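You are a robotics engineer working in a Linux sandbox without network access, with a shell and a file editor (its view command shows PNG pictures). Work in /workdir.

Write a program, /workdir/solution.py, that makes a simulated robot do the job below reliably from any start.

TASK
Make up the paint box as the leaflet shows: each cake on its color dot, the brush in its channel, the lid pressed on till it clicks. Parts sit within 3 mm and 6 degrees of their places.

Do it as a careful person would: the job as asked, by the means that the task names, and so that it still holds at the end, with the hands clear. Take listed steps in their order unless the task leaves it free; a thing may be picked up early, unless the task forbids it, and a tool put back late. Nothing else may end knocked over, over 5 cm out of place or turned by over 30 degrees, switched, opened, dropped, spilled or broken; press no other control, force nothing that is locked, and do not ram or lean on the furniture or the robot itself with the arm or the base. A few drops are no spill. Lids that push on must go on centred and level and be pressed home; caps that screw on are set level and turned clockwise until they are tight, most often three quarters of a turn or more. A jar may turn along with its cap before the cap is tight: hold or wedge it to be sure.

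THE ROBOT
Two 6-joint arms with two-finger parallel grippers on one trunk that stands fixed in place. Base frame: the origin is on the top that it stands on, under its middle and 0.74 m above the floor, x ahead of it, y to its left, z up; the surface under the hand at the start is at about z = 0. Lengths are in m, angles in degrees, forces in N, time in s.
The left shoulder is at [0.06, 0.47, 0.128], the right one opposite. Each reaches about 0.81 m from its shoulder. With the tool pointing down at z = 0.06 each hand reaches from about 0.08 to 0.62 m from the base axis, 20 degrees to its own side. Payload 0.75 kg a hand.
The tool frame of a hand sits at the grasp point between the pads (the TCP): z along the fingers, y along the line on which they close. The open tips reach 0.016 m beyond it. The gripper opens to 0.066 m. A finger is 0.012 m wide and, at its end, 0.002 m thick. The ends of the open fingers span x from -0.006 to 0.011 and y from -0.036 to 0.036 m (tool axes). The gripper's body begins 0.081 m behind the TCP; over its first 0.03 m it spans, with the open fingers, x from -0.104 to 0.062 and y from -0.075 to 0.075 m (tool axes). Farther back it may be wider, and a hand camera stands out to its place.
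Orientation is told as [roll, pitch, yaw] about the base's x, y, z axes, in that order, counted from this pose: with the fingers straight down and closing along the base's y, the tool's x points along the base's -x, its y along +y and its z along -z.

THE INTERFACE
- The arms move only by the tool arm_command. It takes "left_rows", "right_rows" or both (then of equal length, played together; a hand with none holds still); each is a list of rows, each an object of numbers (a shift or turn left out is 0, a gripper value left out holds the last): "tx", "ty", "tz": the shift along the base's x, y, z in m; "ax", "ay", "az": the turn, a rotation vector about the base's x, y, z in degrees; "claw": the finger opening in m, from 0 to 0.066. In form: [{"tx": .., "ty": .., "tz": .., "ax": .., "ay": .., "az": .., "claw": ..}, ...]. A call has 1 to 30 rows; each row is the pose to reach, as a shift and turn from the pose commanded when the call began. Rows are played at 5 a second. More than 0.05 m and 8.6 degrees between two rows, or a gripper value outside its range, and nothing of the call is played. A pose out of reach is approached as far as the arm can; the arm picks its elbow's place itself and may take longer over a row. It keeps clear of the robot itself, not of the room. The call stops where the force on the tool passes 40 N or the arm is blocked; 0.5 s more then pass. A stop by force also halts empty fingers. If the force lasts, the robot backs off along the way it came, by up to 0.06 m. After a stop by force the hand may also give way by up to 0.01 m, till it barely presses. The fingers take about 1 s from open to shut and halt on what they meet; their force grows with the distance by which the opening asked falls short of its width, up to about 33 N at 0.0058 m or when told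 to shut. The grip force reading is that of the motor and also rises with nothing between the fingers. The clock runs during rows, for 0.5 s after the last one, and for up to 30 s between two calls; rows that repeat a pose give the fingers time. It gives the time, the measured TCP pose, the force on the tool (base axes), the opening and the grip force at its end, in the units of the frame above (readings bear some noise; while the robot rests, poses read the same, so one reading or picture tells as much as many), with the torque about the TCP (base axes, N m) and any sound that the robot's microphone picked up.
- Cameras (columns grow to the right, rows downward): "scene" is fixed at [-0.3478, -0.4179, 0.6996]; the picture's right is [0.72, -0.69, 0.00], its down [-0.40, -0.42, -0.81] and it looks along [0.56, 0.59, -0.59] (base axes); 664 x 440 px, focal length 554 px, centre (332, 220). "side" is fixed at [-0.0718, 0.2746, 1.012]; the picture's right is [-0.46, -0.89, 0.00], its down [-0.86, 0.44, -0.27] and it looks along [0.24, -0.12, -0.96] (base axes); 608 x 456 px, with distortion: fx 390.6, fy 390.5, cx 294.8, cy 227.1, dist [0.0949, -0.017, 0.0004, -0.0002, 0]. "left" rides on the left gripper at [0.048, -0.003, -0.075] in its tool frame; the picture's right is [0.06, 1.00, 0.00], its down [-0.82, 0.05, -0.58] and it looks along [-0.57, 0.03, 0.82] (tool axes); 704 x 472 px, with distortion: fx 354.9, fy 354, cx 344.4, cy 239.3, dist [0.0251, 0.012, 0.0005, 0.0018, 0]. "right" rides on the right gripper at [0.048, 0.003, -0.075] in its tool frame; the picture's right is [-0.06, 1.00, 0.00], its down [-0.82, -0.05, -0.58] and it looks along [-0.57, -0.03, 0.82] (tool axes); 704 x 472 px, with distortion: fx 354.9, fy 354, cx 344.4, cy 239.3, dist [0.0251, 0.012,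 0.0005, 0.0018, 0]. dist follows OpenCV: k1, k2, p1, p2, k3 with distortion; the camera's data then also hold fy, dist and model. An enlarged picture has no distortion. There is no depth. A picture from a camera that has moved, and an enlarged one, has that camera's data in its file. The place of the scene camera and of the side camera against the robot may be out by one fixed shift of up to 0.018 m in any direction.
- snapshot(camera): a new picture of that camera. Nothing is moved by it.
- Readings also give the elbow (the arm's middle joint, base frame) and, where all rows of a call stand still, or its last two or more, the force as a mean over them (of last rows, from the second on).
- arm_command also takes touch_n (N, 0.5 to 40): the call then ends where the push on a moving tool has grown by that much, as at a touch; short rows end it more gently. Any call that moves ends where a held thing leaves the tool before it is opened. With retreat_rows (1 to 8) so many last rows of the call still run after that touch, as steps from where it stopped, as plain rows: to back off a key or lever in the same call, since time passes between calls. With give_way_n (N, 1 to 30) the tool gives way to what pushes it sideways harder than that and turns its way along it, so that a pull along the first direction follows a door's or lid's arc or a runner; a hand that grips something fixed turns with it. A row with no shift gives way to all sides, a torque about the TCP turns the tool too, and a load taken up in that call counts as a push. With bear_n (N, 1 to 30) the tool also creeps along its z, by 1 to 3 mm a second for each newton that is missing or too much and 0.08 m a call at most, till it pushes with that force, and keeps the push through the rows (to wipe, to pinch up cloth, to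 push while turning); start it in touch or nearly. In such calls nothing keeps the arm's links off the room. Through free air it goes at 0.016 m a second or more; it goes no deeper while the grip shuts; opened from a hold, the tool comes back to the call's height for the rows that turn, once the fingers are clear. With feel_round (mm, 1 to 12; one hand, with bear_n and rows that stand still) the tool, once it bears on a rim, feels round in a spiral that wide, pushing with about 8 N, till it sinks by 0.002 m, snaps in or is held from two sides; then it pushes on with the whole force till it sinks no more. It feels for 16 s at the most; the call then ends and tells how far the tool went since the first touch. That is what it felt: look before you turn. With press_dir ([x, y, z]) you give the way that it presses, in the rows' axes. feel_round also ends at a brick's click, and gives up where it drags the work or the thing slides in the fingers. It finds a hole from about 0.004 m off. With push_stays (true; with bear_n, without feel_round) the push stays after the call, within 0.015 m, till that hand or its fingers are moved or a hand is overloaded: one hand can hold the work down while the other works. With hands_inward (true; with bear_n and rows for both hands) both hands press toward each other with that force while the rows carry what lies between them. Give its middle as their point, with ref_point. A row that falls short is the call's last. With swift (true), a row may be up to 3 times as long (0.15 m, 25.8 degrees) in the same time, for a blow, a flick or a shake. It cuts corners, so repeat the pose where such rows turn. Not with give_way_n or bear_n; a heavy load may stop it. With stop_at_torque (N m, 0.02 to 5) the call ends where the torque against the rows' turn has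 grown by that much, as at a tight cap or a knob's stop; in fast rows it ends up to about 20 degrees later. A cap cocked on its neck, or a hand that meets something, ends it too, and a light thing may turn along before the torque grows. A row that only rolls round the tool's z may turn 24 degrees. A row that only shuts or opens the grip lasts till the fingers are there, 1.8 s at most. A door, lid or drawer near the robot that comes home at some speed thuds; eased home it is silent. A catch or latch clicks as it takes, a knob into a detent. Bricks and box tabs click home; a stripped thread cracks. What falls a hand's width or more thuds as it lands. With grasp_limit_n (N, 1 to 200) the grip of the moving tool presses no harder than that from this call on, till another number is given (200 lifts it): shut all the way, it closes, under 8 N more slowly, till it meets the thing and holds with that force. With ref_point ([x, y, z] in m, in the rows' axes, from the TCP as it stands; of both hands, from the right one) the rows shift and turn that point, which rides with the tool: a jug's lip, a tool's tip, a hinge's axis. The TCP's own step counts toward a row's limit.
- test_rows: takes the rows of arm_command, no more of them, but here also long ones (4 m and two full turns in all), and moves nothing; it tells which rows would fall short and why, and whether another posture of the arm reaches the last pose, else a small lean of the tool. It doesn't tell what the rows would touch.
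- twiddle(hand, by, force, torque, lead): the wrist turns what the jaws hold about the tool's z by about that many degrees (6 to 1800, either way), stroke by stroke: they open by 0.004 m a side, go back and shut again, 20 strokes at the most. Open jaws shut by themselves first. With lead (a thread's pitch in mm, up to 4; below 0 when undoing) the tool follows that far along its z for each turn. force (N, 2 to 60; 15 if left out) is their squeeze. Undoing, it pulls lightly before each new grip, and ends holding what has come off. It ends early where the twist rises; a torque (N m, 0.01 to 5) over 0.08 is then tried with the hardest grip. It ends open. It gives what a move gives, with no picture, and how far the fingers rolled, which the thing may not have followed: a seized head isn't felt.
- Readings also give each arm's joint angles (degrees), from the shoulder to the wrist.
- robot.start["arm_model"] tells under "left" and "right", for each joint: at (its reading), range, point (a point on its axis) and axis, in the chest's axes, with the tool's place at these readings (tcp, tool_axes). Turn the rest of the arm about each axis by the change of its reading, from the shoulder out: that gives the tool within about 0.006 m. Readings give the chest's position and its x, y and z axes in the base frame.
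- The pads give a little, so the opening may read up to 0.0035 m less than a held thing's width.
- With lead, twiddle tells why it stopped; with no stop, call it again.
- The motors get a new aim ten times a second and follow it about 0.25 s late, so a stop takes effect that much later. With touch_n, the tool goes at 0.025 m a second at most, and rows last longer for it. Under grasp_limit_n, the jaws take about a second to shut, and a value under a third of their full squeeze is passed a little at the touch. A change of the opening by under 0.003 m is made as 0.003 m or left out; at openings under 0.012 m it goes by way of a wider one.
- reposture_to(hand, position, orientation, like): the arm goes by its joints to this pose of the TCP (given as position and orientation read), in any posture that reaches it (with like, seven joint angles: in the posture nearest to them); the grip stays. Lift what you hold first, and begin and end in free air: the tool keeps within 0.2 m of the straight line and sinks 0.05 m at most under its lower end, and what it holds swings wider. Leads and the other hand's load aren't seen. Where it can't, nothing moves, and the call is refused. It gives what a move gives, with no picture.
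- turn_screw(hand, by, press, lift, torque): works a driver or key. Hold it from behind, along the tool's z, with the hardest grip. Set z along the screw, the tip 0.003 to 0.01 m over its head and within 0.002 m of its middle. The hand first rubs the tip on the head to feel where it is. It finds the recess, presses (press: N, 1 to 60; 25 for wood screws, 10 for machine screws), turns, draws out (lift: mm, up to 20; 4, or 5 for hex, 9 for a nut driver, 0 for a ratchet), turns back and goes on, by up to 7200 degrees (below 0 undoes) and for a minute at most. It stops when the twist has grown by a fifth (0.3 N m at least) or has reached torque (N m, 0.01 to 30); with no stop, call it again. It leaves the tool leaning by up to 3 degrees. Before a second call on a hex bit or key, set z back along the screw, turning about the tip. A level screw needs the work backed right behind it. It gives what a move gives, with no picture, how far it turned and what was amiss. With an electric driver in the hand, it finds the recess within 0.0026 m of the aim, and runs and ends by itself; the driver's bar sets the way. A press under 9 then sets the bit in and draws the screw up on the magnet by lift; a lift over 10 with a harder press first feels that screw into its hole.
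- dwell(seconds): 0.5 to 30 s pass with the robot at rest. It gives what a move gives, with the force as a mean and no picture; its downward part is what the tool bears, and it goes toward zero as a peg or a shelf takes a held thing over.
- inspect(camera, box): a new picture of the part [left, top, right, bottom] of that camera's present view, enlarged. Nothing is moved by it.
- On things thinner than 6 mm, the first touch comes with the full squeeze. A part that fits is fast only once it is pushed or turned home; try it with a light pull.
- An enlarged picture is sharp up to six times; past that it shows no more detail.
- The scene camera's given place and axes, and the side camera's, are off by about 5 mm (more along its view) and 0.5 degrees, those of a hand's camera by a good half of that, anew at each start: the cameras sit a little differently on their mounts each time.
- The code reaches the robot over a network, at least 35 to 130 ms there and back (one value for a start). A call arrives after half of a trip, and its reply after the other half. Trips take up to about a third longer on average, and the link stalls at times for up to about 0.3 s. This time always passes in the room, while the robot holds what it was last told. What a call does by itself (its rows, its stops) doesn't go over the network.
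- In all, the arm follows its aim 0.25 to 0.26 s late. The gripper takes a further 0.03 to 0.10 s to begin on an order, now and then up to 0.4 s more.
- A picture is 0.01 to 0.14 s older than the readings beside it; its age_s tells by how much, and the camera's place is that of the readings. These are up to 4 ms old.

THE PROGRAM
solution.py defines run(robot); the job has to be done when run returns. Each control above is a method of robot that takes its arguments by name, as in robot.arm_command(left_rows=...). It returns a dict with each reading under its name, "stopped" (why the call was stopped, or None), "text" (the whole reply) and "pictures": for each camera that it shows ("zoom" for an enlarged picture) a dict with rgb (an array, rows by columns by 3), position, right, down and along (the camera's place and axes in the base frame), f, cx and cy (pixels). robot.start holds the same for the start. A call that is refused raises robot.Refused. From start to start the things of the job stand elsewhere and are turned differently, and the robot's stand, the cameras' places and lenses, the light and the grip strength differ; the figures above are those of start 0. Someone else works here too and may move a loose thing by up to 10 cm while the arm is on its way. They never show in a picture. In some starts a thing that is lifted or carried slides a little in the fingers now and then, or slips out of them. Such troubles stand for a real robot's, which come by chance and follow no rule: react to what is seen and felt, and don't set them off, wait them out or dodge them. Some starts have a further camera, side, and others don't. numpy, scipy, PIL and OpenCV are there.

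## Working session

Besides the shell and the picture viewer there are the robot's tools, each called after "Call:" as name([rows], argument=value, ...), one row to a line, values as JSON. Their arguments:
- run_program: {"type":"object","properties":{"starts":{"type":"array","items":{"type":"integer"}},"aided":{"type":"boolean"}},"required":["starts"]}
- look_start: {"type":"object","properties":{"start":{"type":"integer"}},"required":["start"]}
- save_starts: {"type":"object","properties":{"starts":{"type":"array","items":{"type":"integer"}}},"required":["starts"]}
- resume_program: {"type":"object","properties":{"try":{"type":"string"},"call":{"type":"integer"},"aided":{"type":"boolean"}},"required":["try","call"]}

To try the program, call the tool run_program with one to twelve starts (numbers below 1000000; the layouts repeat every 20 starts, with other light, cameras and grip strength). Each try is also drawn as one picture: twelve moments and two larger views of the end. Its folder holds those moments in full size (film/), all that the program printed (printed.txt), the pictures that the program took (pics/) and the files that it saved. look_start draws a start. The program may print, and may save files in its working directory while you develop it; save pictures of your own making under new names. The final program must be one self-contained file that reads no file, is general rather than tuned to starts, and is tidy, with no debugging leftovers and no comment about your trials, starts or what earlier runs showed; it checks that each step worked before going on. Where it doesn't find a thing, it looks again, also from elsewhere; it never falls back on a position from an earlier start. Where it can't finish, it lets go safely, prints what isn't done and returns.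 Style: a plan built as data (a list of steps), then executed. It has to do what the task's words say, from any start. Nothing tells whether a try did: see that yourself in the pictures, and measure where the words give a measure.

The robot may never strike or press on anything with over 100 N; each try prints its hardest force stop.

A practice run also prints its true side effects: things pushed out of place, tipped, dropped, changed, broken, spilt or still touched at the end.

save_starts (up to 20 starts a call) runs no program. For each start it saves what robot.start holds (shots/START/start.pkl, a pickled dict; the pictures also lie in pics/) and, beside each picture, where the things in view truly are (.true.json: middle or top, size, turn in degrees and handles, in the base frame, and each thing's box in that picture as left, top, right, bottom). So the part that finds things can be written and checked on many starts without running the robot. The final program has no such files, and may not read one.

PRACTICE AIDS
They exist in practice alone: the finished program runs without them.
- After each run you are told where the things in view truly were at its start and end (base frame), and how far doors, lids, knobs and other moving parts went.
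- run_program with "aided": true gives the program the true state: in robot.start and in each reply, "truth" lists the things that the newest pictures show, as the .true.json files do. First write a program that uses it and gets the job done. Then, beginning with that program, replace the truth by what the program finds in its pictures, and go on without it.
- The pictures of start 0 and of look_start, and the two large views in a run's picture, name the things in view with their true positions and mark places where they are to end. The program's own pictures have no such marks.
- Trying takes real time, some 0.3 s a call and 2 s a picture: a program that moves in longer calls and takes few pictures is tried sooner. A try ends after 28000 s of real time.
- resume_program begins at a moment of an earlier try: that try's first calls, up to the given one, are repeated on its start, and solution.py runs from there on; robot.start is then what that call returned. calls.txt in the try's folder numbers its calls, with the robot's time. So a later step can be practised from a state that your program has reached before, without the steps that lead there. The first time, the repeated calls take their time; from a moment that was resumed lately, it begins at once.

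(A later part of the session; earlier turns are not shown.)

```bash
cd /workdir && cat src/a_geo.py src/b_view.py src/c_arm.py
```

```text
"""Make up the paint box: cakes on their dots, brush in its channel, lid pressed on.

Each arm first calibrates itself on the case with its hand camera.  Every grasp and
every placement is then aimed by fitting the known shapes of the parts to fresh
pictures, and is checked before the next one.  Lengths are in mm, angles in degrees.
"""
import collections
import contextlib
import copy
import itertools
import math
import re

import cv2
import numpy as np

# ------------------------------------------------------------------ geometry

X, Y, Z = np.eye(3)
DOWN = np.diag([-1.0, 1.0, -1.0])
SIGNS = np.array(list(itertools.product((-1.0, 1.0), repeat=3)))
inv = np.linalg.inv
norm = np.linalg.norm


class Trouble(Exception):
    """A step didn't work out; the message says what was seen or felt."""


def turn(vector):
    """Rotation matrix of a rotation vector."""
    return cv2.Rodrigues(np.radians(np.asarray(vector, float)))[0]


def turn_vector(rotation):
    return np.degrees(cv2.Rodrigues(np.ascontiguousarray(rotation))[0].ravel())


def frame(position=(0, 0, 0), rotation=np.eye(3)):
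    pose = np.eye(4)
    pose[:3, :3], pose[:3, 3] = rotation, position
    return pose


def nudge(six):
    return frame(six[:3], turn(six[3:]))


def moved(pose, shift=(0, 0, 0), spin=(0, 0, 0)):
    """The pose shifted, and turned about its own origin, in the outer frame's axes."""
    return frame(pose[:3, 3] + shift, turn(spin) @ pose[:3, :3])


def gap(goal, pose):
    """The shift and the turn that take the pose to the goal."""
    return np.r_[goal[:3, 3] - pose[:3, 3], turn_vector(goal[:3, :3] @ pose[:3, :3].T)]


def carry(pose, points):
    return np.asarray(points) @ pose[:3, :3].T + pose[:3, 3]


def unit(vectors):
    return vectors / np.maximum(norm(vectors, axis=-1, keepdims=True), 1e-9)


def angle(a, b):
    return math.degrees(math.acos(np.clip(unit(a) @ unit(b), -1, 1)))


def spin_onto(a, b):
    """The least turn that takes one direction to another."""
    return unit(np.cross(a, b)) * angle(a, b)


def heading(vector):
    return math.degrees(math.atan2(vector[1], vector[0]))


def along(start, end, count):
    """Points spread evenly over a segment."""
    share = (np.arange(count)[:, None] + 0.5) / count
    return np.asarray(start, float) * (1 - share) + np.asarray(end, float) * share


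def box_distance(points, pose, half):
    """Distance from each point to a box; below 0 inside it."""
    beyond = np.abs(carry(inv(pose), points)) - half
    return norm(np.maximum(beyond, 0), axis=-1) + np.minimum(beyond.max(-1), 0)


def hidden(points, eye, pose, half):
    """Which points a box hides from the eye."""
    local = inv(pose)
    start = carry(local, points)
    way = carry(local, eye) - start
    way[np.abs(way) < 1e-9] = 1e-9
    a, b = (-np.asarray(half) - start) / way, (np.asarray(half) - start) / way
    enter, leave = np.minimum(a, b).max(1), np.maximum(a, b).min(1)
    return (enter < leave) & (leave > 0)


def solve(misfit, start, spread, scale=1.0, rounds=4):
    """Robust least squares; the unknowns are expected within `spread` of zero."""
    x = np.array(start, float)
    firmness = 1 / np.asarray(spread, float) ** 2
    for _ in range(rounds):
        errors = misfit(x)
        slopes = np.array([misfit(x + step) - errors for step in np.eye(len(x)) * 0.01]).T * 100
        weighted = slopes.T / (1 + (errors / scale) ** 2)
        x -= np.linalg.solve(weighted @ slopes + np.diag(firmness), weighted @ errors + firmness * x)
    return x


# ------------------------------------------------------------------ pictures

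DARKER = (-0.58, -0.58, -0.58)      # how the colour changes going outward over an edge
BRIGHTER = (0.58, 0.58, 0.58)
TO_WOOD = (1.2, 0.0, -1.2)
ANY = (0.0, 0.0, 0.0)

# Outline of a finger as the camera sees it: x, distance outward from the pad, z (tip frame).
FINGER = np.array([[5, 0, 0], [5, 1.5, 0], [-5, 0, 0], [-29.7, 6.6, -75], [19.7, 35.4, -75], [0, 60, -80]])


def camera_pose(picture):
    axes = np.c_[picture["right"], picture["down"], picture["along"]]
    return frame(np.array(picture["position"]) * 1000, turn(turn_vector(axes)))


def toned(colours):
    return 100 * np.log(colours + 20)


class Edges:
    """Points on a part's edges, with the edge's way, its outward side and its contrast."""

    def __init__(self, rows=(), ratios=False):
        self.rows = np.vstack([np.zeros((0, 12)), *rows])
        self.ratios = ratios                            # colours count by their ratios, as under shade
        self.points, self.ways, self.outward, self.contrast = np.split(self.rows, 4, axis=1)

    @staticmethod
    def line(start, end, outward, contrast, count):
        rest = np.r_[unit(np.subtract(end, start)), outward, contrast]
        return np.c_[along(start, end, count), np.tile(rest, (count, 1))]

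    def only(self, keep):
        return Edges([self.rows[keep]], self.ratios)


class Hits:
    """Where the edges of a part were found in a view."""

    def __init__(self, view, points, pixels, normals, sought):
        self.view, self.points, self.pixels, self.normals = view, points, pixels, normals
        self.sought = sought

    def misfit(self, pose, eye=None):
        """Distances in pixels from the edges of the part at this pose."""
        return ((self.view.project(carry(pose, self.points), eye) - self.pixels) * self.normals).sum(1)


class View:
    """An undistorted picture of a hand camera, with the hand's place and opening."""

    def __init__(self, picture, joints, eye, tip, opening):
        self.rgb = cv2.GaussianBlur(picture["rgb"].astype(np.float32), (0, 0), 0.8)
        self.size = np.array(self.rgb.shape[1::-1])
        self.f = picture["f"]
        self.centre = np.array([picture["cx"], picture["cy"]]) - 0.5
        self.joints, self.eye, self.tip, self.opening = joints, eye, tip, opening
        self.hsv = cv2.cvtColor(self.rgb / 255, cv2.COLOR_RGB2HSV)
        self.fingers = self.finger_mask()
        slopes = np.gradient(toned(self.rgb), axis=(0, 1))
        self.sharpness = np.sqrt(sum((slope ** 2).sum(2) for slope in slopes))

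    def project(self, points, eye=None):
        eye = self.eye if eye is None else eye
        local = (np.asarray(points) - eye[:3, 3]) @ eye[:3, :3]
        return local[..., :2] / np.maximum(local[..., 2:], 1.0) * self.f + self.centre

    def on_plane(self, pixels, height):
        """The points at this height that the pixels show."""
        flat = (np.atleast_2d(pixels) - self.centre) / self.f
        rays = np.c_[flat, np.ones(len(flat))] @ self.eye[:3, :3].T
        return self.eye[:3, 3] + rays * (height - self.eye[2, 3]) / np.minimum(rays[:, 2:], -0.05)

    def scale(self, point):
        """Pixels to the mm at a point."""
        return self.f / max((point - self.eye[:3, 3]) @ self.eye[:3, 2], 20.0)

    def shape(self, points):
        """Mask of the convex hull of some points."""
        mask = np.zeros(self.size[::-1], np.uint8)
        corners = np.clip(self.project(points), -2e4, 2e4) * 8
        cv2.fillConvexPoly(mask, cv2.convexHull(corners.round().astype(np.int32)), 1, cv2.LINE_8, 3)
        return mask

    def finger_mask(self):
        mask = np.zeros(self.size[::-1], np.uint8)
        for side in (-1, 1):
            outline = (FINGER + Y * self.opening / 2) * (1, side, 1)
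            mask |= self.shape(carry(self.tip, outline))
        return mask

    def shows(self, points, margin=3):
        """Which points lie in the picture and clear of the fingers by so many pixels."""
        pixels = self.project(points)
        covered = cv2.dilate(self.fingers, np.ones((2 * int(margin) + 1,) * 2, np.uint8))
        u, v = np.clip(pixels.round().astype(int), 0, self.size - 1).T
        return ((pixels > margin) & (pixels < self.size - 1 - margin)).all(1) & (covered[v, u] == 0)

    def sample(self, pixels):
        pixels = np.asarray(pixels, np.float32)
        grid = pixels if pixels.ndim == 3 else pixels[None]
        colours = cv2.remap(self.rgb, grid[..., 0], grid[..., 1], cv2.INTER_LINEAR,
                            borderMode=cv2.BORDER_REPLICATE)
        return colours.reshape(*pixels.shape[:-1], 3)

    def seek(self, edges, pose, reach, least=5.0):
        """Look across each edge point, up to `reach` pixels, for the step in colour."""
        if not len(edges.points):
            return Hits(self, np.zeros((0, 3)), np.zeros((0, 2)), np.zeros((0, 2)), 0)
        pixels = self.project(carry(pose, edges.points))
        ways = self.project(carry(pose, edges.points + 0.1 * edges.ways)) - pixels
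        out = self.project(carry(pose, edges.points + 0.1 * edges.outward)) - pixels
        normals = unit(np.c_[ways[:, 1], -ways[:, 0]])
        normals *= np.where((normals * out).sum(1) < 0, -1, 1)[:, None]
        steps = np.arange(-math.ceil(reach) - 2, math.ceil(reach) + 2.1, 0.5)
        lines = pixels[:, None] + normals[:, None] * steps[:, None]
        profile = sum(self.sample(lines + unit(ways)[:, None] * k) for k in (-1.5, 0, 1.5)) / 3
        plain, steps = profile[:, 3:] - profile[:, :-3], steps[:-3] + 0.75
        change = toned(profile[:, 3:]) - toned(profile[:, :-3]) if edges.ratios else plain
        strength = np.where(edges.contrast.any(1)[:, None],
                            (change * edges.contrast[:, None]).sum(2), norm(change, axis=2))
        before, here, after = strength[:, :-2], strength[:, 1:-1], strength[:, 2:]
        peaks = here * ((here >= before) & (here > after)) * np.exp(-0.5 * (steps[1:-1] / reach) ** 2)
        rows, best = np.arange(len(pixels)), peaks.argmax(1) + 1
        found = (peaks.max(1) > 0) & (strength[rows, best] > least)
        if edges.ratios:                                # ratios draw an edge toward its dark side
            strength = (plain * unit(plain[rows, best])[:, None]).sum(2)
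            for _ in range(4):
                best = np.clip(best + np.argmax([strength[rows, best + k] for k in (-1, 0, 1)], 0) - 1, 1, len(steps) - 2)
        before, here, after = (strength[rows, best + k] for k in (-1, 0, 1))
        offset = steps[best] + np.clip(0.25 * (before - after) / np.minimum(before - 2 * here + after, -1e-6), -0.5, 0.5)
        found &= np.abs(offset) <= reach
        pixels = pixels + normals * offset[:, None]
        return Hits(self, edges.points[found], pixels[found], normals[found], len(found))


def track(views, edges_in, pose, spread, reaches, least=5.0):
    """Fit a part's pose to its edges.  `spread` is how far it may be off, in its own axes.

    Returns the pose and the share of the edge points that agree with it.
    """
    x = np.zeros(6)
    for reach in reaches:
        now = pose @ nudge(x)
        scales = [view.scale(now[:3, 3]) for view in views]
        hits = [view.seek(edges_in(view, now), now, max(reach * scale, 2.0), least)
                for view, scale in zip(views, scales)]

        def misfit(six):
            return np.concatenate([found.misfit(pose @ nudge(six)) for found in hits]) / 1.5

        x = solve(misfit, x, spread, scale=max(0.5, 0.2 * reach * max(scales)), rounds=3)
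    pose = pose @ nudge(x)
    close = sum((np.abs(found.misfit(pose)) < max(1.2, 0.3 * scale)).sum()
                for found, scale in zip(hits, scales))
    return pose, close / max(sum(found.sought for found in hits), 12)


def best_fit(fits):
    """Of some (pose, score), the one with the highest score."""
    return max(fits, key=lambda fit: fit[1])


def locate(view, height, marks, yaws=range(0, 360, 4)):
    """The level pose that best puts a part's marks, each a mask and its points, where a view has them."""
    grid = np.stack(np.meshgrid(np.arange(20, 520, 2.0), np.arange(-480, 480, 2.0), [height], indexing="ij"), -1)[:, :, 0]
    pixels = view.project(grid).astype(np.float32)
    maps = [cv2.remap(cv2.dilate(mask.astype(np.float32), np.ones((3, 3))), pixels[..., 0], pixels[..., 1],
                      cv2.INTER_LINEAR) for mask, _ in marks]
    maps = [cv2.GaussianBlur(cv2.dilate(plan, np.ones((3, 3))), (0, 0), 1.2) for plan in maps]
    best = (None, -1.0)
    for yaw in yaws:
        votes = 0
        for plan, (_, points) in zip(maps, marks):
            kernel = np.zeros((145, 145), np.float32)
            np.add.at(kernel, tuple(((points @ turn(Z * yaw).T)[:, :2] / 2 + 72).round().astype(int).T), 1)
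            votes = votes + cv2.filter2D(plan, -1, kernel, borderType=cv2.BORDER_CONSTANT)
        if votes.max() > best[1]:
            best = frame(grid[np.unravel_index(votes.argmax(), votes.shape)], turn(Z * yaw)), votes.max()
    return best[0], best[1] / sum(len(points) for _, points in marks)


# ------------------------------------------------------------------ arms

USED = [0, 1, 3, 4, 5, 6]                               # the six joints among the seven readings
TIP = frame((3.45, 0.0, 16.3))                          # middle between the fingertips, from the TCP
PLAY = np.array([0.19, 1.0, 0.42, 0.09, 0.2, 0.13])     # half of each joint's friction dead band
OFFSET_SPREAD = np.r_[[1.5] * 5, 2.5, [0.15] * 2, [0.4] * 2, [1.2] * 3, [0.3] * 3]
WIDE = 66.0
SWING = 75.6                                            # how far the first joint may turn toward the trunk
REACH = 565.0                                           # from a shoulder, with the fingers pointing down


def fine_step(rates, error):
    """The step of the shoulder's lift and of the wrist that makes good an error in place and in yaw."""
    step = np.zeros(6)
    step[[1, 3, 4, 5]] = np.linalg.solve(rates[np.ix_((0, 1, 2, 5), (1, 3, 4, 5))], np.take(error, (0, 1, 2, 5)))
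    return step


class Arm:
    """One arm: calibrated kinematics, and moves that make up for the joints' friction.

    Poses are those of the tip frame: the tool's axes, set between the ends of the fingers.
    """

    def __init__(self, robot, name):
        self.robot, self.name = robot, name
        self.side = 1 if name == "left" else -1
        start = robot.start
        model = start["arm_model"][name]
        chest = frame(np.array(start["chest position"]) * 1000, np.array(start["chest axes"]).T)
        self.rest = np.array(model["at"])[USED]
        lowest, highest = np.array(model["range"])[USED].T
        self.lowest = np.maximum(lowest, (-180, -180, 25, -180, 8, -180))
        self.highest = np.r_[SWING + 6, highest[1:]]    # poses are planned with a margin to these
        self.pivots = carry(chest, np.array(model["point"])[USED] * 1000)
        self.axes = unit(np.array(model["axis"])[USED] @ chest[:3, :3].T)
        tool_axes = turn(turn_vector(chest[:3, :3] @ np.array(model["tool_axes"]).T))
        self.home = frame(carry(chest, np.array(model["tcp"]) * 1000), tool_axes)
        picture = start["pictures"][name]
        self.lens = picture["f"], np.array([picture["cx"], picture["cy"]])
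        self.frame_size = np.array(picture["rgb"].shape[1::-1])
        self.mount = inv(self.home @ TIP) @ camera_pose(picture)        # the camera in the tip frame
        self.offsets = np.zeros(len(OFFSET_SPREAD))     # joint zeros, sag, and the hand's seat
        self.base = np.eye(4)
        self.joints = self.rest.copy()
        self.aim = self.rest.copy()                     # the joint angles that were last asked for
        self.lead = np.zeros(6)                         # aim less reading, midway in the dead band
        self.opening = self.claw = WIDE
        self.reply = start
        self.clicked = False                            # set by a click heard during a move

    # -- kinematics

    def chain(self, joints):
        """The TCP by the nominal model, with the joints' axes and pivots."""
        rotation, shift, axes, pivots = np.eye(3), np.zeros(3), [], []
        for axis, pivot, change in zip(self.axes, self.pivots, joints - self.rest):
            axes.append(rotation @ axis)
            pivots.append(rotation @ pivot + shift)
            rotation = rotation @ turn(axis * change)
            shift = pivots[-1] - rotation @ pivot
        return frame(shift, rotation) @ self.home, np.array(axes), np.array(pivots)

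    def tip_at(self, joints, offsets=None):
        """Where the fingertips truly are at these joint readings."""
        offsets = self.offsets if offsets is None else offsets
        tcp, axes, pivots = self.chain(joints)
        masses = np.array([pivots[1] + pivots[2], pivots[2] + pivots[4], pivots[4] + tcp[:3, 3]]) / 2
        levers = np.array([masses[min(j - 1, 2):].sum(0) - (3 - min(j - 1, 2)) * pivots[j]
                           for j in range(1, 5)])
        loads = 0.0075 * (axes[1:5, 1] * levers[:, 0] - axes[1:5, 0] * levers[:, 1])
        bent = joints + offsets[:6] + np.r_[0, offsets[6:10] * loads, 0]
        return self.base @ self.chain(bent)[0] @ TIP @ nudge(offsets[10:])

    def rates(self, joints, point=None):
        """Shift of a point of the hand, and turn, for one degree of each joint."""
        tcp, axes, pivots = self.chain(joints)
        point = tcp[:3, 3] if point is None else point
        return np.r_[np.radians(np.cross(axes, point - pivots).T), axes.T]

    def true_rates(self, point=(0, 0, 0)):
        """The same by the calibrated model, at the present posture, for a point in the tip frame."""
        now = self.tip @ frame(point)
        return np.array([gap(self.tip_at(self.joints + step) @ frame(point), now) for step in np.eye(6) / 10]).T * 10

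    def joints_for(self, goal, seed, model=None):
        """Joint readings that bring the tip (or `model`) to the goal; None if there are none."""
        joints = np.array(seed, float)
        for _ in range(40):
            now = (model or self.tip_at)(joints)
            error = gap(goal, now)
            if np.abs(error).max() < 0.005:
                return joints
            step = np.linalg.lstsq(self.rates(joints, now[:3, 3]), error, rcond=1e-5)[0]
            joints += step / max(1.0, np.abs(step).max() / 20)
        return None

    def posture(self, goal, margin=7):
        """The elbow-up posture for a tip pose, if it lies within the joints' ranges by a margin."""
        bearing = heading(goal[:3, 3] - self.pivots[0]) - heading(self.home[:3, 3] - self.pivots[0])
        seed = np.array([self.rest[0] + bearing * self.axes[0, 2], 15, 90, 0, 75, 0])
        error = gap(goal, self.chain(seed)[0])
        seed[5] = error[5] * np.sign(self.axes[5, 2])
        joints = self.joints_for(goal, seed)
        if joints is None:
            return None
        joints[5] = (joints[5] + 180) % 360 - 180
        return joints if ((joints > self.lowest + margin) & (joints < self.highest - margin)).all() else None

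    def within_swing(self, joints):
        """The same place of the tip with the first joint kept to its swing; the hand leans instead."""
        if joints[0] <= SWING:
            return joints
        goal, joints = self.tip_at(joints), np.r_[SWING, joints[1:]]
        for _ in range(3):
            joints += fine_step(self.rates(joints, goal[:3, 3]), gap(goal, self.tip_at(joints)))
        return joints

    def reaches(self, pose, extra=0.0):
        return norm((pose[:3, 3] - self.pivots[0])[:2]) < REACH + extra

    @property
    def tip(self):
        return self.tip_at(self.joints)

    # -- readings

    def read(self):
        """Take in the last reply; its reading of the TCP is finer than those of the joints."""
        told = {key: self.reply[f"{self.name}_{key}"]
                for key in ("position", "orientation", "joint angles", "gripper_width")}
        roll, pitch, yaw = told["orientation"]
        tcp = frame(np.array(told["position"]) * 1000, turn(Z * yaw) @ turn(Y * pitch) @ turn(X * roll) @ DOWN)
        rough = np.array(told["joint angles"])[USED]
        fine = self.joints_for(tcp, rough, lambda joints: self.chain(joints)[0])
        self.joints = rough if fine is None else fine
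        self.opening = told["gripper_width"] * 1000

    def look(self, points=None, margin=0.0):
        """A picture, enlarged to the given points and so many mm round them."""
        low, high = np.zeros(2), self.frame_size.astype(float)
        if points is not None:
            local = carry(inv(self.tip @ self.mount), np.atleast_2d(points))
            depth = np.maximum(local[:, 2:], 20)
            pixels = local[:, :2] / depth * self.lens[0] + self.lens[1]
            rim = margin * self.lens[0] / depth
            first, last = (pixels - rim).min(0), (pixels + rim).max(0)
            span = self.frame_size * np.clip(((last - first) / self.frame_size).max(), 0.18, 1)
            low = np.clip((first + last - span) / 2, 0, self.frame_size - span)
            high = low + span
        box = [int(round(value)) for value in (*low, *high)]
        picture = self.robot.inspect(camera=self.name, box=box)["pictures"]["zoom"]
        tip = self.tip
        return View(picture, self.joints.copy(), tip @ self.mount, tip, self.opening)

    # -- moves

    def play(self, aims, claw=None, **options):
        """Play rows given as joint aims.  Returns why they were cut short, if they were."""
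        if claw is not None:
            self.claw = float(np.clip(claw, 0, WIDE))
        steps = []
        for last, aim in zip([self.aim, *aims], aims):
            stride = gap(self.chain(aim)[0], self.chain(last)[0])
            count = max(1, math.ceil(norm(stride[:3]) / 46), math.ceil(norm(stride[3:]) / 8.2))
            steps += [last + (aim - last) * (k + 1) / count for k in range(count)]
        for first in range(0, len(steps), 21):
            part = steps[first:first + 21]
            self.reply = self.robot.arm_command(**{self.name + "_rows": self.rows(part)}, **options)
            self.read()
            self.clicked |= bool(re.search(r"heard:.*(snap|click)", self.reply["text"]))
            cut = self.reply["stopped"] or ("out of reach" in self.reply["text"] and "out of reach")
            if cut:
                self.aim = self.joints + self.lead * ("now the measured one" not in self.reply["text"])
                return cut
            self.aim = part[-1].copy()
        return None

    def rows(self, aims):
        """Joint aims as rows of a command; their turns may pass half a circle."""
        origin, rows, spin = self.chain(self.aim)[0], [], np.zeros(3)
        for aim in aims:
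            step = gap(self.chain(aim)[0], origin)
            spin = min(step[3:], step[3:] - 360 * unit(step[3:]), key=lambda each: norm(each - spin))
            values = *(step[:3] / 1000), *spin, self.claw / 1000
            rows.append(dict(zip(("tx", "ty", "tz", "ax", "ay", "az", "claw"), map(float, values))))
        return rows

    def permits(self, path, skip=0):
        """Whether the robot would follow a joint path, bar its first rows, without meeting itself."""
        aims = [joints + self.lead for joints in path[::-1][::len(path) // 29 + 1][::-1]]
        try:
            text = self.robot.test_rows(**{self.name + "_rows": self.rows(aims)})["text"]
        except self.robot.Refused:
            return False
        short = re.search(r"fall short: row ([\d, ]+)", text)
        return "short" not in text or bool(short) and max(map(int, re.findall(r"\d+", short[1]))) <= skip

    def allows(self, *goals):
        """Whether the arm can take these tip poses, with some room to its own base."""
        nearer = [moved(goal, 8 * unit((self.pivots[0] - goal[:3, 3]) * (1, 1, 0))) for goal in goals]
        path = [self.posture(goal) for goal in goals]
        if any(joints is None for joints in path):
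            return False
        path += [joints for joints in map(self.posture, nearer) if joints is not None]
        return self.permits([*np.linspace(self.joints, path[0], 6)[1:-1], *path], skip=4)

    def steer(self, path, hold=1, touching=False, **options):
        """Take the joints along a path: each aim leads by the dead band, and rests in its middle."""
        aims, last, ways = [], self.joints, np.zeros(6)
        for joints in path:
            ways = np.where(np.abs(joints - last) > 1e-3, np.sign(joints - last), ways)
            aims.append(np.where(ways == 0, self.aim, joints + self.lead + ways * PLAY))
            last = joints
        cut = self.play([*aims, *[aims[-1]] * hold, aims[-1] - ways * PLAY], **options)
        if not cut and not touching:
            self.lead = np.where(ways == 0, self.lead, self.aim - self.joints)
        return cut

    def route(self, goals, pace):
        """Joint path along straight lines through tip poses; the wrist turns the way that is open."""
        path, pose, joints = [], self.tip, self.joints
        for goal in goals:
            end = self.posture(goal, 1.5)
            if end is None:
                raise Trouble(f"the {self.name} hand can't reach {goal[:3, 3].round()}")
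            step = gap(goal, pose)
            count = math.ceil(max(norm(step[:3]) / pace, norm(step[3:]) / 6, 1,
                                  np.abs(end - joints).max() / 6.5))
            first = joints
            for share in np.arange(1, count + 1) / count:
                between = first + (end - first) * share
                target = frame(pose[:3, 3] + step[:3] * share, self.tip_at(between)[:3, :3])
                joints = self.joints_for(target, between)
                joints = between if joints is None else joints
                path.append(self.within_swing(joints))
            pose = goal
        return path

    def go(self, *goals, pace=28.0, hold=1, **options):
        """Move through tip poses, to within a few mm."""
        stopped = self.steer(self.route(goals, pace), hold=hold, **options)
        if stopped:
            raise Trouble(f"the {self.name} hand was stopped: {stopped}")

    def inch(self, goal, point=(0, 0, 0), sink=True, touching=False, rows=2):
        """A short move that takes `point` of the hand to its place at the goal, or just over it.

        Friction makes the large joints unfit for small steps to and fro, so the shoulder
        only ever lowers the hand and the wrist does the rest.
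        """
        tip, rates = self.tip, self.true_rates(point)
        error = np.r_[carry(goal, point) - carry(tip, point), gap(goal, tip)[3:]]
        step = fine_step(rates, error)
        if not sink or step[1] * rates[2, 1] > -0.3:
            step[1], step[3:] = 0, np.linalg.solve(rates[(0, 1, 5), 3:], error[[0, 1, 5]])
        step[np.abs(step) < 0.05] = 0
        if self.steer([self.joints + step * (k + 1) / rows for k in range(rows)], touching=touching):
            raise Trouble(f"the {self.name} hand met something: {self.reply['stopped']}")

    def above(self, goal, height):
        """The pose over a goal from which inching down ends with the goal's lean."""
        joints = self.posture(goal, 0)
        if joints is None:
            return moved(goal, Z * height)
        rates = self.rates(joints, goal[:3, 3])
        return moved(goal, Z * height, rates[3:] @ fine_step(rates, np.r_[Z * height, 0, 0, 0]))

    def off(self, goal, point=(0, 0, 0)):
        """Where `point` of the hand is, counted from its place at the goal."""
        return carry(self.tip, point) - carry(goal, point)

    def settle(self, goal, within, point=(0, 0, 0), tries=3):
        """Bring `point` of the hand over its place at the goal."""
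        for _ in range(tries):
            if norm(self.off(goal, point)[:2]) > within:
                self.inch(goal, point, sink=False, rows=1)

    def lower(self, goal, point=(0, 0, 0), within=1.0):
        """Come straight down to a tip pose, in steps that get shorter."""
        for _ in range(5):
            height = self.off(goal, point)[2]
            if height < 1.1:
                break
            self.inch(moved(goal, Z * (0.3 * height if height > 5 else 0.2)), point, touching=height < 5)
            if self.off(goal, point)[2] > 2:
                self.settle(goal, 1.5 * within, point, 1)

    def grip(self, opening, **options):
        self.play([self.aim] * 3, claw=opening, **options)
        return self.opening
```

```bash
cd /workdir && cat src/d_case.py src/e_cakes.py
```

```text
# ------------------------------------------------------------------ the case

COLOURS = ["white", "yellow", "orange", "red", "pink", "purple", "blue", "teal", "green", "brown", "black"]
TINTS = {                                   # hue from and to, saturation from and to
    "yellow": (41, 64, 0.6, 1.0),
    "orange": (14, 36, 0.7, 1.0),
    "red": (-14, 11, 0.7, 1.0),
    "pink": (312, 355, 0.15, 0.7),
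    "purple": (252, 295, 0.45, 1.0),
    "blue": (212, 248, 0.5, 1.0),
    "teal": (158, 195, 0.45, 1.0),
    "green": (92, 145, 0.45, 1.0),
    "brown": (10, 27, 0.5, 0.9),
    "white": (0, 360, 0.0, 0.15),
    "black": (0, 360, 0.0, 0.5),
}
BOARD = 9.0                                 # height of the board's top
# The case's frame lies under its middle, with x across it toward the wells and y toward white.
CASE_HALF = np.array([29.0, 136.5])
WALL_HALF = np.array([25.6, 133.3])
FLANGE, FLOOR, RIM = 2.5, 3.0, 8.0
WELLS, WELL_HALF = 7.1, np.array([16.2, 10.6])
CHANNEL, CHANNEL_HALF = -17.4, np.array([5.9, 93.2])
DOT_RADIUS = 6.4
DOTS = np.array([[9.9, 120.0 - 24 * k, 3.5] for k in range(11)])
CAKE_HALF = np.array([15.5, 10.0, 6.5])


def well(colour):
    """Pose of a seated cake in the case's frame."""
    return frame((WELLS, DOTS[COLOURS.index(colour), 1], FLOOR + CAKE_HALF[2]))


def tinted(hsv, colour):
    first, last, least, most = TINTS[colour]
    return ((hsv[..., 0] - first) % 360 <= last - first) & (hsv[..., 1] >= least) & (hsv[..., 1] <= most)


def find_dots(view):
    """The row of dots in a view, as {well number: pixel}; the camera's pose may be well out."""
    spots = []
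    for colour in COLOURS[1:9]:
        mask = tinted(view.hsv, colour) & (view.hsv[..., 1] * view.hsv[..., 2] > (0.35 if colour in COLOURS[:3] else 0.12))
        _, _, stats, middles = cv2.connectedComponentsWithStats(mask.astype(np.uint8))
        for (_, _, width, height, area), pixel in zip(stats[1:], middles[1:]):
            if area < max(20, 0.55 * width * height):
                continue
            place, right, below = view.on_plane(pixel + [[0, 0], [1, 0], [0, 1]], BOARD + FLOOR)
            size = area * norm(np.cross(right - place, below - place)) / (math.pi * DOT_RADIUS ** 2)
            if 0.55 < size < 1.6:
                spots.append((COLOURS.index(colour), pixel, place))
    best = {}
    for (a, _, first), (b, _, second) in itertools.combinations(spots, 2):
        if a != b and 20 < norm(second - first) / abs(b - a) < 28:
            row = {k: pixel for k, pixel, place in spots
                   if norm(first + (second - first) * (k - a) / (b - a) - place) < 3}
            best = max(best, row, key=len)
    return best if len(best) >= 3 else {}


def case_from_dots(view, dots):
    numbers = np.array(list(dots))
    places = view.on_plane(np.array(list(dots.values())), BOARD + FLOOR)
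    rotation = turn(Z * (heading(places[numbers.argmin()] - places[numbers.argmax()]) - 90))
    return frame(np.r_[(places.mean(0) - rotation @ DOTS[numbers].mean(0))[:2], BOARD], rotation)


def rim_edges(middle, half, counts):
    """The four edges round a hollow in the case; it is darker inside."""
    return [Edges.line(middle + out * half[1 - axis] - way * (half[axis] - 1.5),
                       middle + out * half[1 - axis] + way * (half[axis] - 1.5), -out, DARKER, counts[axis])
            for axis, way, across in ((0, X, Y), (1, Y, X)) for out in (across, -across)]


def case_edges(view, case, filled, others=(), rims=True):
    """The edges that a view shows of the case and the cakes in it; `others` are boxes in the way."""
    eye = carry(inv(case), view.eye[:3, 3])
    rows = []
    for axis, side in itertools.product((0, 1), (-1, 1)):
        out, way = np.eye(3)[axis] * side, np.eye(3)[1 - axis]
        corners = [(CASE_HALF, 0.0), (CASE_HALF, FLANGE), (WALL_HALF, RIM)]
        half, height = max(corners, key=lambda c: (c[0][axis] - eye @ out) / (eye[2] - c[1]))
        middle, span = out * half[axis] + Z * height, way * (half[1 - axis] - 3)
        rows.append(Edges.line(middle - span, middle + span, out, TO_WOOD, (50, 12)[axis]))
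    spokes = np.array([turn(Z * a)[0] for a in range(0, 360, 15)])
    for colour, dot in zip(COLOURS, DOTS):
        if colour not in filled:
            middle = np.array([WELLS, dot[1], RIM])
            ring = dot + spokes * DOT_RADIUS
            at_rim = ring + (eye - ring) * (RIM - dot[2]) / (eye[2] - dot[2])
            in_sight = (np.abs(at_rim - middle)[:, :2] < WELL_HALF - 1).all(1)
            rows.append(np.c_[ring, np.cross(Z, spokes), spokes, np.zeros_like(ring)][in_sight])
            rows += rim_edges(middle, WELL_HALF, (8, 5)) if rims else []
    rows += rim_edges(np.array([CHANNEL, 0, RIM]), CHANNEL_HALF, (6, 30)) if rims else []
    edges = Edges(rows)
    points = carry(case, edges.points)
    covered = [hidden(points, view.eye[:3, 3], case @ cake, CAKE_HALF + 1.2) for cake in filled.values()]
    tops = [Edges.line(*carry(cake, [middle - span, middle + span]), out, ANY, count)
            for cake in filled.values() for way, across, count in ((X, Y, 4), (Y, X, 2)) for out in (across, -across)
            for middle, span in [((out + Z) * (CAKE_HALF - 0.3), way * (CAKE_HALF - 3.5))]]
    edges = Edges([edges.rows[~np.any([*covered, np.zeros(len(points))], 0)], *tops])
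    points = carry(case, edges.points)
    keep = view.shows(points, 4 + view.f / 120)
    for pose, half in others:
        keep &= ~hidden(points, view.eye[:3, 3], pose, half + 1.2)
    return edges.only(keep)


def fit_case(view, guess, filled, others=()):
    """The case's pose near a guess, and the share of its edges that agree."""
    best = (guess, 0.0)
    for x, y in sorted(itertools.product((0, -4, 4, -9, 9), repeat=2), key=norm):
        if best[1] > (0.88 if abs(x) + abs(y) < 5 else 0.72):
            break
        case, share = track([view], lambda v, p: case_edges(v, p, filled, others), moved(guess, (x, y, 0)),
                            [2, 2, 0.3, 0.1, 0.1, 0.8], (3, 2, 1, 0.6))
        best = best_fit([best, (case, share - 0.08 * (norm(gap(case, guess)[:2]) > 2.5))])
    case, share = best
    height = np.clip(case[2, 3], BOARD - 1, BOARD + 1)
    return frame((case[0, 3], case[1, 3], height), turn(Z * heading(case[:3, 0]))), share


def spot_case(view, filled):
    """The case's pose anywhere in a view, by its row of colours: dots, or cakes where they are in."""
    marks = [(tinted(view.hsv, colour) & (view.fingers == 0),
              dot + (CAKE_HALF * SIGNS * 0.6 - X * 3 if colour in filled else SIGNS * 2))
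             for colour, dot in zip(COLOURS[1:9], DOTS[1:9])]
    guess, _ = locate(view, BOARD + FLOOR + 2 * CAKE_HALF[2] * len(filled) / len(COLOURS), marks, range(-45, 46, 3))
    guess[2, 3] = BOARD
    guess, _ = track([view], lambda v, p: case_edges(v, p, filled, rims=False), guess, [4, 4, 0.1, 0.01, 0.01, 3], (8, 5))
    return fit_case(view, guess, filled)


def fit_arm(arm, views, case):
    """Calibrate an arm on pictures of the case.  Returns the case's pose as this arm finds it."""
    sightings = [(view, dots) for view, dots in ((view, find_dots(view)) for view in views) if dots]
    spread = np.r_[OFFSET_SPREAD, 10, 10, 3]
    x = np.r_[arm.offsets, 0, 0, 0]

    def placed(x):
        return case @ frame((x[-3], x[-2], 0), turn(Z * x[-1]))

    def eye(view, x):
        return arm.tip_at(view.joints, x[:-3]) @ arm.mount

    def dot_misfit(x):
        return np.concatenate([(view.project(carry(placed(x), DOTS[list(dots)]), eye(view, x))
                                - list(dots.values())).ravel() for view, dots in sightings])

    def edge_misfit(x):
        return np.concatenate([found.misfit(placed(x), eye(found.view, x)) for found in hits]) / 3

    for scale in (50, 8, 2):
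        x = solve(dot_misfit, x, spread, scale, rounds=2)
    for reach in (6, 4, 3):
        for view in views:
            view.eye = eye(view, x)
        hits = [view.seek(case_edges(view, placed(x), {}, rims=False), placed(x), reach) for view in views]
        x = solve(edge_misfit, x, spread, reach / 10, rounds=2)
    arm.offsets = x[:-3]
    return placed(x), 3 * np.median(np.abs(edge_misfit(x)))


def fit_fingers(arm, views):
    """Find where the hand camera sits against the fingertips.  Returns the share of edges that fit."""
    def finger_edges(view, _):
        rows = []
        for side in (-1, 1):
            near, outer, far, far_up, outer_up = (FINGER[:5] + Y * view.opening / 2) * (1, side, 1)
            rows += [Edges.line(near - X, far + X, -Y * side, BRIGHTER, 10),
                     Edges.line(*along(far, far_up, 20)[[0, 5]], -Y * side, BRIGHTER, 10),
                     Edges.line(*along(outer, outer_up, 20)[[0, 5]], X, BRIGHTER, 10)]
        return Edges(rows)

    for view in views:
        view.eye = arm.mount
    tip, share = track(views, finger_edges, np.eye(4), [4, 4, 4, 0.05, 0.05, 0.05], (6, 5, 3, 1.5, 0.8), 20)
    if share > 0.5:
        arm.mount = inv(tip) @ arm.mount
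    for view in views:
        view.eye = view.tip @ arm.mount
        view.fingers = view.finger_mask()
    return share


def hand_pose(position, yaw=0.0, lean=(0, 0, 0)):
    """A tip pose with the fingers down, turned by `yaw` and then leant."""
    return frame(position, turn(lean) @ turn(Z * yaw) @ DOWN)


def viewing(point, distance, yaw=0.0, lean=(0, 0, 0)):
    """A tip pose from which the camera sees a point just short of the fingertips."""
    pose = hand_pose(point, yaw, lean)
    return pose @ frame((-44.5 + 0.27 * (distance + 91), 0, -distance))


# ------------------------------------------------------------------ finding cakes

# A cake's frame has x along its length, y across it and z through its thickness.
BEVEL = 1.0
GROUND = toned(np.array([205.0, 190.0, 160.0]))
COMPASS = np.array([turn(Z * a)[0, :2] for a in range(0, 360, 12)])
ATTITUDES = np.array([turn(Z * yaw) @ turn(Y * pitch) @ turn(X * roll)
                      for yaw in range(0, 360, 9) for pitch in (0, 14, 28, 42, 90)
                      for roll in range(-75, 91, 15) if yaw < 180 or pitch % 90])


class Blob:
    """A patch of a picture that has a cake's colour, size and shape."""

    def __init__(self, view, contour, colour, height):
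        self.view, self.hull = view, cv2.convexHull(contour)[:, 0].astype(float)
        self.place = view.on_plane(self.hull.mean(0), height)[0]
        self.extent = (self.hull @ COMPASS.T).max(0) + 0.5
        self.weight = min(view.scale(self.place) / 4, 1)
        self.doubt = 0.1 if colour == "white" else 0.6   # the price of leaving out shaded faces
        self.sharpness = np.percentile(view.sharpness[contour[:, 0, 1], contour[:, 0, 0]], (5, 20)).mean()


def likeness(view, colour):
    """A picture in which this colour is high, and the levels at which to cut it."""
    hue, saturation, value = np.moveaxis(view.hsv, 2, 0)
    if colour == "white":
        return view.rgb[..., 2] * (saturation < 0.22), np.arange(110, 254, 4)
    if colour == "black":
        return (1 - value) * (saturation * value < 0.075), np.arange(0.6, 0.92, 0.02)
    first, last = np.add(TINTS[colour][:2], (-4, 9 if colour == "pink" else 2))
    lowest = {"pink": 0.1, "yellow": 0.45, "orange": 0.5}.get(colour, 0.35)
    return saturation * ((hue - first) % 360 < last - first), np.arange(lowest, min(lowest + 0.4, 0.85), 0.03)


def find_blobs(view, colour, height=BOARD + 4, trim=1.0):
    """The patches that could be this cake, wholly in view, those with the sharpest outline first.

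    What is narrower than twice `trim` is cut off them: wires, the brush, or the cake's own dot.
    """
    picture, levels = likeness(view, colour)
    blocked = cv2.dilate(view.fingers, np.ones((5, 5), np.uint8))
    blocked[[0, -1]], blocked[:, [0, -1]] = 1, 1
    trim = max(trim, {"black": 2.5, "red": 4.5}.get(colour, 0))
    size = int(view.scale(view.on_plane(view.size / 2, BOARD)[0]) * trim) * 2 + 3
    disc = cv2.getStructuringElement(cv2.MORPH_ELLIPSE, (size, size))
    found = []
    for level in levels:
        mask = (picture > level).astype(np.uint8)
        mask &= cv2.dilate(cv2.morphologyEx(mask, cv2.MORPH_OPEN, disc), np.ones((size // 5 * 2 + 1,) * 2))
        for contour in cv2.findContours(mask, cv2.RETR_LIST, cv2.CHAIN_APPROX_NONE)[0]:
            area = -cv2.contourArea(contour, True)
            if area < 120 or blocked[contour[:, 0, 1], contour[:, 0, 0]].any():
                continue
            blob = Blob(view, contour, colour, height)
            ray = unit(blob.place - view.eye[:3, 3])
            flat = (view.on_plane(blob.hull, blob.place[2]) - view.eye[:3, 3])
            flat *= norm(blob.place - view.eye[:3, 3]) / (flat @ ray)[:, None]
            flat = (flat @ np.linalg.svd(ray[None])[2][1:].T).astype(np.float32)
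            width, length = sorted(cv2.minAreaRect(flat)[1])
            if area > 0.88 * cv2.contourArea(blob.hull.astype(np.float32)) and 10 < width < 33 and 19 < length < 43 \
                    and 230 < cv2.contourArea(flat) < 930:
                found.append(blob)
    best = []
    for blob in sorted(found, key=lambda b: -b.sharpness):
        if all(norm(blob.place - other.place) > 12 for other in best):
            best.append(blob)
    return [blob for blob in best if shade_fits(blob, colour)]


def shade_fits(blob, colour):
    """Whether a patch has this tint and, as tells orange from brown, the brightness against the ground."""
    middle = blob.hull.mean(0)
    inside = blob.view.sample(np.vstack([middle + (blob.hull - middle) * k for k in (0.2, 0.5, 0.7)]))
    around = blob.view.sample(middle + (blob.hull - middle) * 1.7)
    ratio = np.percentile(inside.max(1), 75) / np.percentile(around.max(1), 70)
    low, high = {"orange": (0.88, 9), "brown": (0.15, 0.88), "white": (0.97, 9), "black": (0, 0.45)}.get(colour, (0, 9))
    tint = cv2.cvtColor(np.median(inside, 0)[None, None] / 255, cv2.COLOR_RGB2HSV)[0, 0]
    return low < ratio < high and tinted(tint, colour)


def blob_by_edges(view, pose, colour):
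    """The patch of a cake whose pose is nearly known, by its edges alone: shade can spoil its colour."""
    tint = tint_at(view, pose)
    pose, share = track([view], lambda v, p: cake_edges(v, p, colour, tint), pose, [2, 2, 1, 1, 1, 3], (2, 1.5, 0.8, 0.5), 4)
    contours = cv2.findContours(view.shape(carry(pose, SIGNS * (CAKE_HALF - 0.3))), cv2.RETR_LIST, cv2.CHAIN_APPROX_NONE)[0]
    return [Blob(view, contour, colour, pose[2, 3]) for contour in contours if share > 0.7]


def cake_edges(view, pose, colour, tint, others=()):
    """The edges of a cake that a view shows; `tint` is its colour in that view, if it lies on bare ground."""
    eye, outline = carry(inv(pose), view.eye[:3, 3]), ANY
    if tint is not None:
        to_ground = GROUND - toned(tint)
        outline = {"white": DARKER, "black": BRIGHTER}.get(colour, unit(to_ground - to_ground.mean()))
    rows = []
    for axis in range(3):
        way, first, second = np.roll(np.eye(3), -axis, 0)
        for a, b in itertools.product((first, -first), (second, -second)):
            middle, span = (a + b) * (CAKE_HALF - BEVEL), way * (CAKE_HALF - 2)
            sight = unit(eye - middle)
            facing = sorted([a @ sight, b @ sight])
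            count = int(CAKE_HALF[axis] * math.sqrt(1 - (way @ sight) ** 2))
            if facing[0] < 0 < facing[1]:
                out = np.cross(way, sight)
                out = unit(out * np.sign(out @ (a + b)))
                shaded = colour == "white" and (a if a @ sight > 0 else b) @ pose[2, :3] < 0.5
                contrast = ANY if shaded else outline
            elif facing[0] > 0.08:
                out, contrast = unit(a + b + (b - a) * 0.4 * ((a - b) @ pose[2, :3])), ANY
            else:
                continue
            middle = middle + out * BEVEL
            if count:
                rows.append(Edges.line(middle - span, middle + span, out, contrast, count))
    edges = Edges(rows, ratios=True)
    points = carry(pose, edges.points)
    keep = view.shows(points, 3 + view.f / 250)
    for other, half in others:
        keep &= ~hidden(points, view.eye[:3, 3], other, half)
    return edges.only(keep)


def cake_top_edges(view, pose, colour, others):
    edges = cake_edges(view, pose, colour, None, others)
    return edges.only(edges.points[:, 2] > 0)


def tint_at(view, pose):
    return np.median(view.sample(view.project(carry(pose, SIGNS * (5, 3, 1)))), 0)


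def depth_below(pose):
    """How far a cake reaches under its middle."""
    return np.abs(pose[..., 2, :3]) @ (CAKE_HALF - BEVEL) + BEVEL


def tilt_of(pose):
    return math.degrees(math.acos(min(abs(pose[2, 2]), 1.0)))


def outline_misfit(blob, places, attitudes):
    """How far a patch reaches beyond cakes so posed, in mm, toward each point of the compass."""
    view, corners = blob.view, SIGNS * (CAKE_HALF - BEVEL)
    points = places[:, None] + corners @ np.swapaxes(attitudes, 1, 2)
    beyond = (blob.extent - view.project(points) @ COMPASS.T) / view.scale(blob.place) - BEVEL
    up = attitudes[:, 2] * (np.abs(attitudes[:, 2]) == np.abs(attitudes[:, 2]).max(1, keepdims=True))
    whole, top = beyond.min(1), np.where((up @ corners.T > 0)[..., None], beyond, np.inf).min(1)
    return np.where((whole < 0) & (np.abs(top) + blob.doubt < -whole), top - blob.doubt, whole)


def cake_guesses(blobs, floors):
    """Resting poses that roughly give these outlines: the best level ones and the best tilted ones."""
    blob = blobs[-1]
    level = np.abs(ATTITUDES[:, 2]).max(1) > 0.999
    groups = [(floor, ATTITUDES[level] if floor == floors[-1] else ATTITUDES) for floor in floors]
    attitudes = np.vstack([group for _, group in groups])
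    heights = np.concatenate([floor + depth_below(group) for floor, group in groups])
    pixels = np.tile(blob.hull.mean(0), (len(attitudes), 1))
    for _ in range(3):
        places = blob.view.on_plane(pixels, heights[:, None])
        pixels += outline_misfit(blob, places, attitudes) @ COMPASS * 2 / len(COMPASS) * blob.view.scale(blob.place)
    costs = sum(np.log1p(np.abs(outline_misfit(each, places, attitudes)) / 0.7).mean(1) * each.weight
                for each in blobs)
    guesses = {True: [], False: []}
    for k in np.argsort(costs)[:400]:
        is_level = bool(np.abs(attitudes[k, 2]).max() > 0.999)
        pose = frame(places[k], attitudes[k])
        if len(guesses[is_level]) < (3 if is_level else 5) and not any(alike(pose, g, 4, 17) for g in guesses[is_level]):
            guesses[is_level].append(pose)
    return guesses


def alike(pose, other, shift, spin):
    """Whether two poses of a cake are the same to within a shift and a turn."""
    return norm(pose[:3, 3] - other[:3, 3]) < shift and \
        np.abs(np.diag(pose[:3, :3].T @ other[:3, :3])).min() > math.cos(math.radians(spin))


def fit_cake(blobs, colour, floors=(0.0, BOARD)):
    """The resting pose of a cake seen in some patches, and how well the pictures agree (0 to 1)."""
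    views = [blob.view for blob in blobs]
    tints = {blob.view: tint_at(blob.view, frame(blob.place)) for blob in blobs}

    def edges(view, pose):
        return cake_edges(view, pose, colour, tints[view])

    fits = []
    for level, guesses in cake_guesses(blobs, floors).items():
        for guess in guesses:
            spin = np.where(np.abs(guess[2, :3]) > 0.9, 6, 0.3) if level else [6, 6, 6]
            pose, share = track(views, edges, guess, np.r_[2, 2, 2, spin], (2.0, 1.5, 0.8, 0.5), 4)
            astray = [np.minimum(np.abs(outline_misfit(blob, pose[None, :3, 3], pose[None, :3, :3])), 1.5).mean()
                      for blob in blobs]
            foot = np.abs(pose[2, 3] - depth_below(pose) - floors[:-1]).min()
            afloat = 0 if level else max(foot - 2, 0) + max(10 - tilt_of(pose), 0) / 2
            fits.append((share - 0.25 * np.average(astray, weights=[blob.weight for blob in blobs])
                         - 0.02 * afloat + 0.06 * level, pose))
    score, pose = max(fits, key=lambda fit: fit[0])
    return pose, score


def top_is_tinted(view, pose, colour):
    """Whether a view has a cake's colour toward the corners of its top, where its dot can't give it."""
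    corners = view.sample(view.project(carry(pose, SIGNS[1::2] * (11, 6, CAKE_HALF[2]))))
    return tinted(cv2.cvtColor(corners[None] / 255, cv2.COLOR_RGB2HSV), colour).sum() >= 2


def shows_cake(view, colour, filled):
    """Whether a view, told in the case's frame, has a cake's colour and outline at its seat."""
    others = [(pose, CAKE_HALF) for name, pose in filled.items() if name != colour]
    pose, share = track([view], lambda v, p: cake_top_edges(v, p, colour, others), filled[colour],
                        [1, 1, 0.1, 0.1, 0.1, 1], (2, 1.2, 0.7), 4)
    say("  shows", colour, gap(pose, well(colour)), share, top_is_tinted(view, pose, colour))
    return share > 0.5 and np.abs(gap(pose, well(colour))[:2]).max() < 3 and top_is_tinted(view, pose, colour)


def held_cake(view, colour, expected):
    """A cake's pose in the tip frame.  Between the pads it mostly slides and rolls, but it can also stick askew."""
    tint = tint_at(view, view.tip @ expected)
    across = np.abs(expected[1, :3]) > 0.9

    def fit(x, z, roll, skew=0):
        guess = view.tip @ moved(expected, (x, 0, z), (skew, roll, 0))
        pose, share = track([view], lambda v, p: cake_edges(v, p, colour, tint), guess,
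                            np.r_[np.where(across, 0.3, 0.6), [2 if skew else 0.1] * 3], (2.0, 1.2, 0.7, 0.4), 4)
        grip = inv(view.tip) @ pose
        return grip, share - 0.01 * norm(gap(grip, expected) / (1, 1, 1, 2, 2, 2))

    best = fit(0, 0, 0)
    if best[1] < 0.75:
        best = best_fit([best, *(fit(0, 0, 0, skew) for skew in (-14, -6, 6, 14))])
    if best[1] < 0.75:
        best = best_fit([best, *itertools.starmap(fit, itertools.product((-6, -3, 0, 3, 6), (0, 4), range(-30, 31, 10)))])
    return best
```

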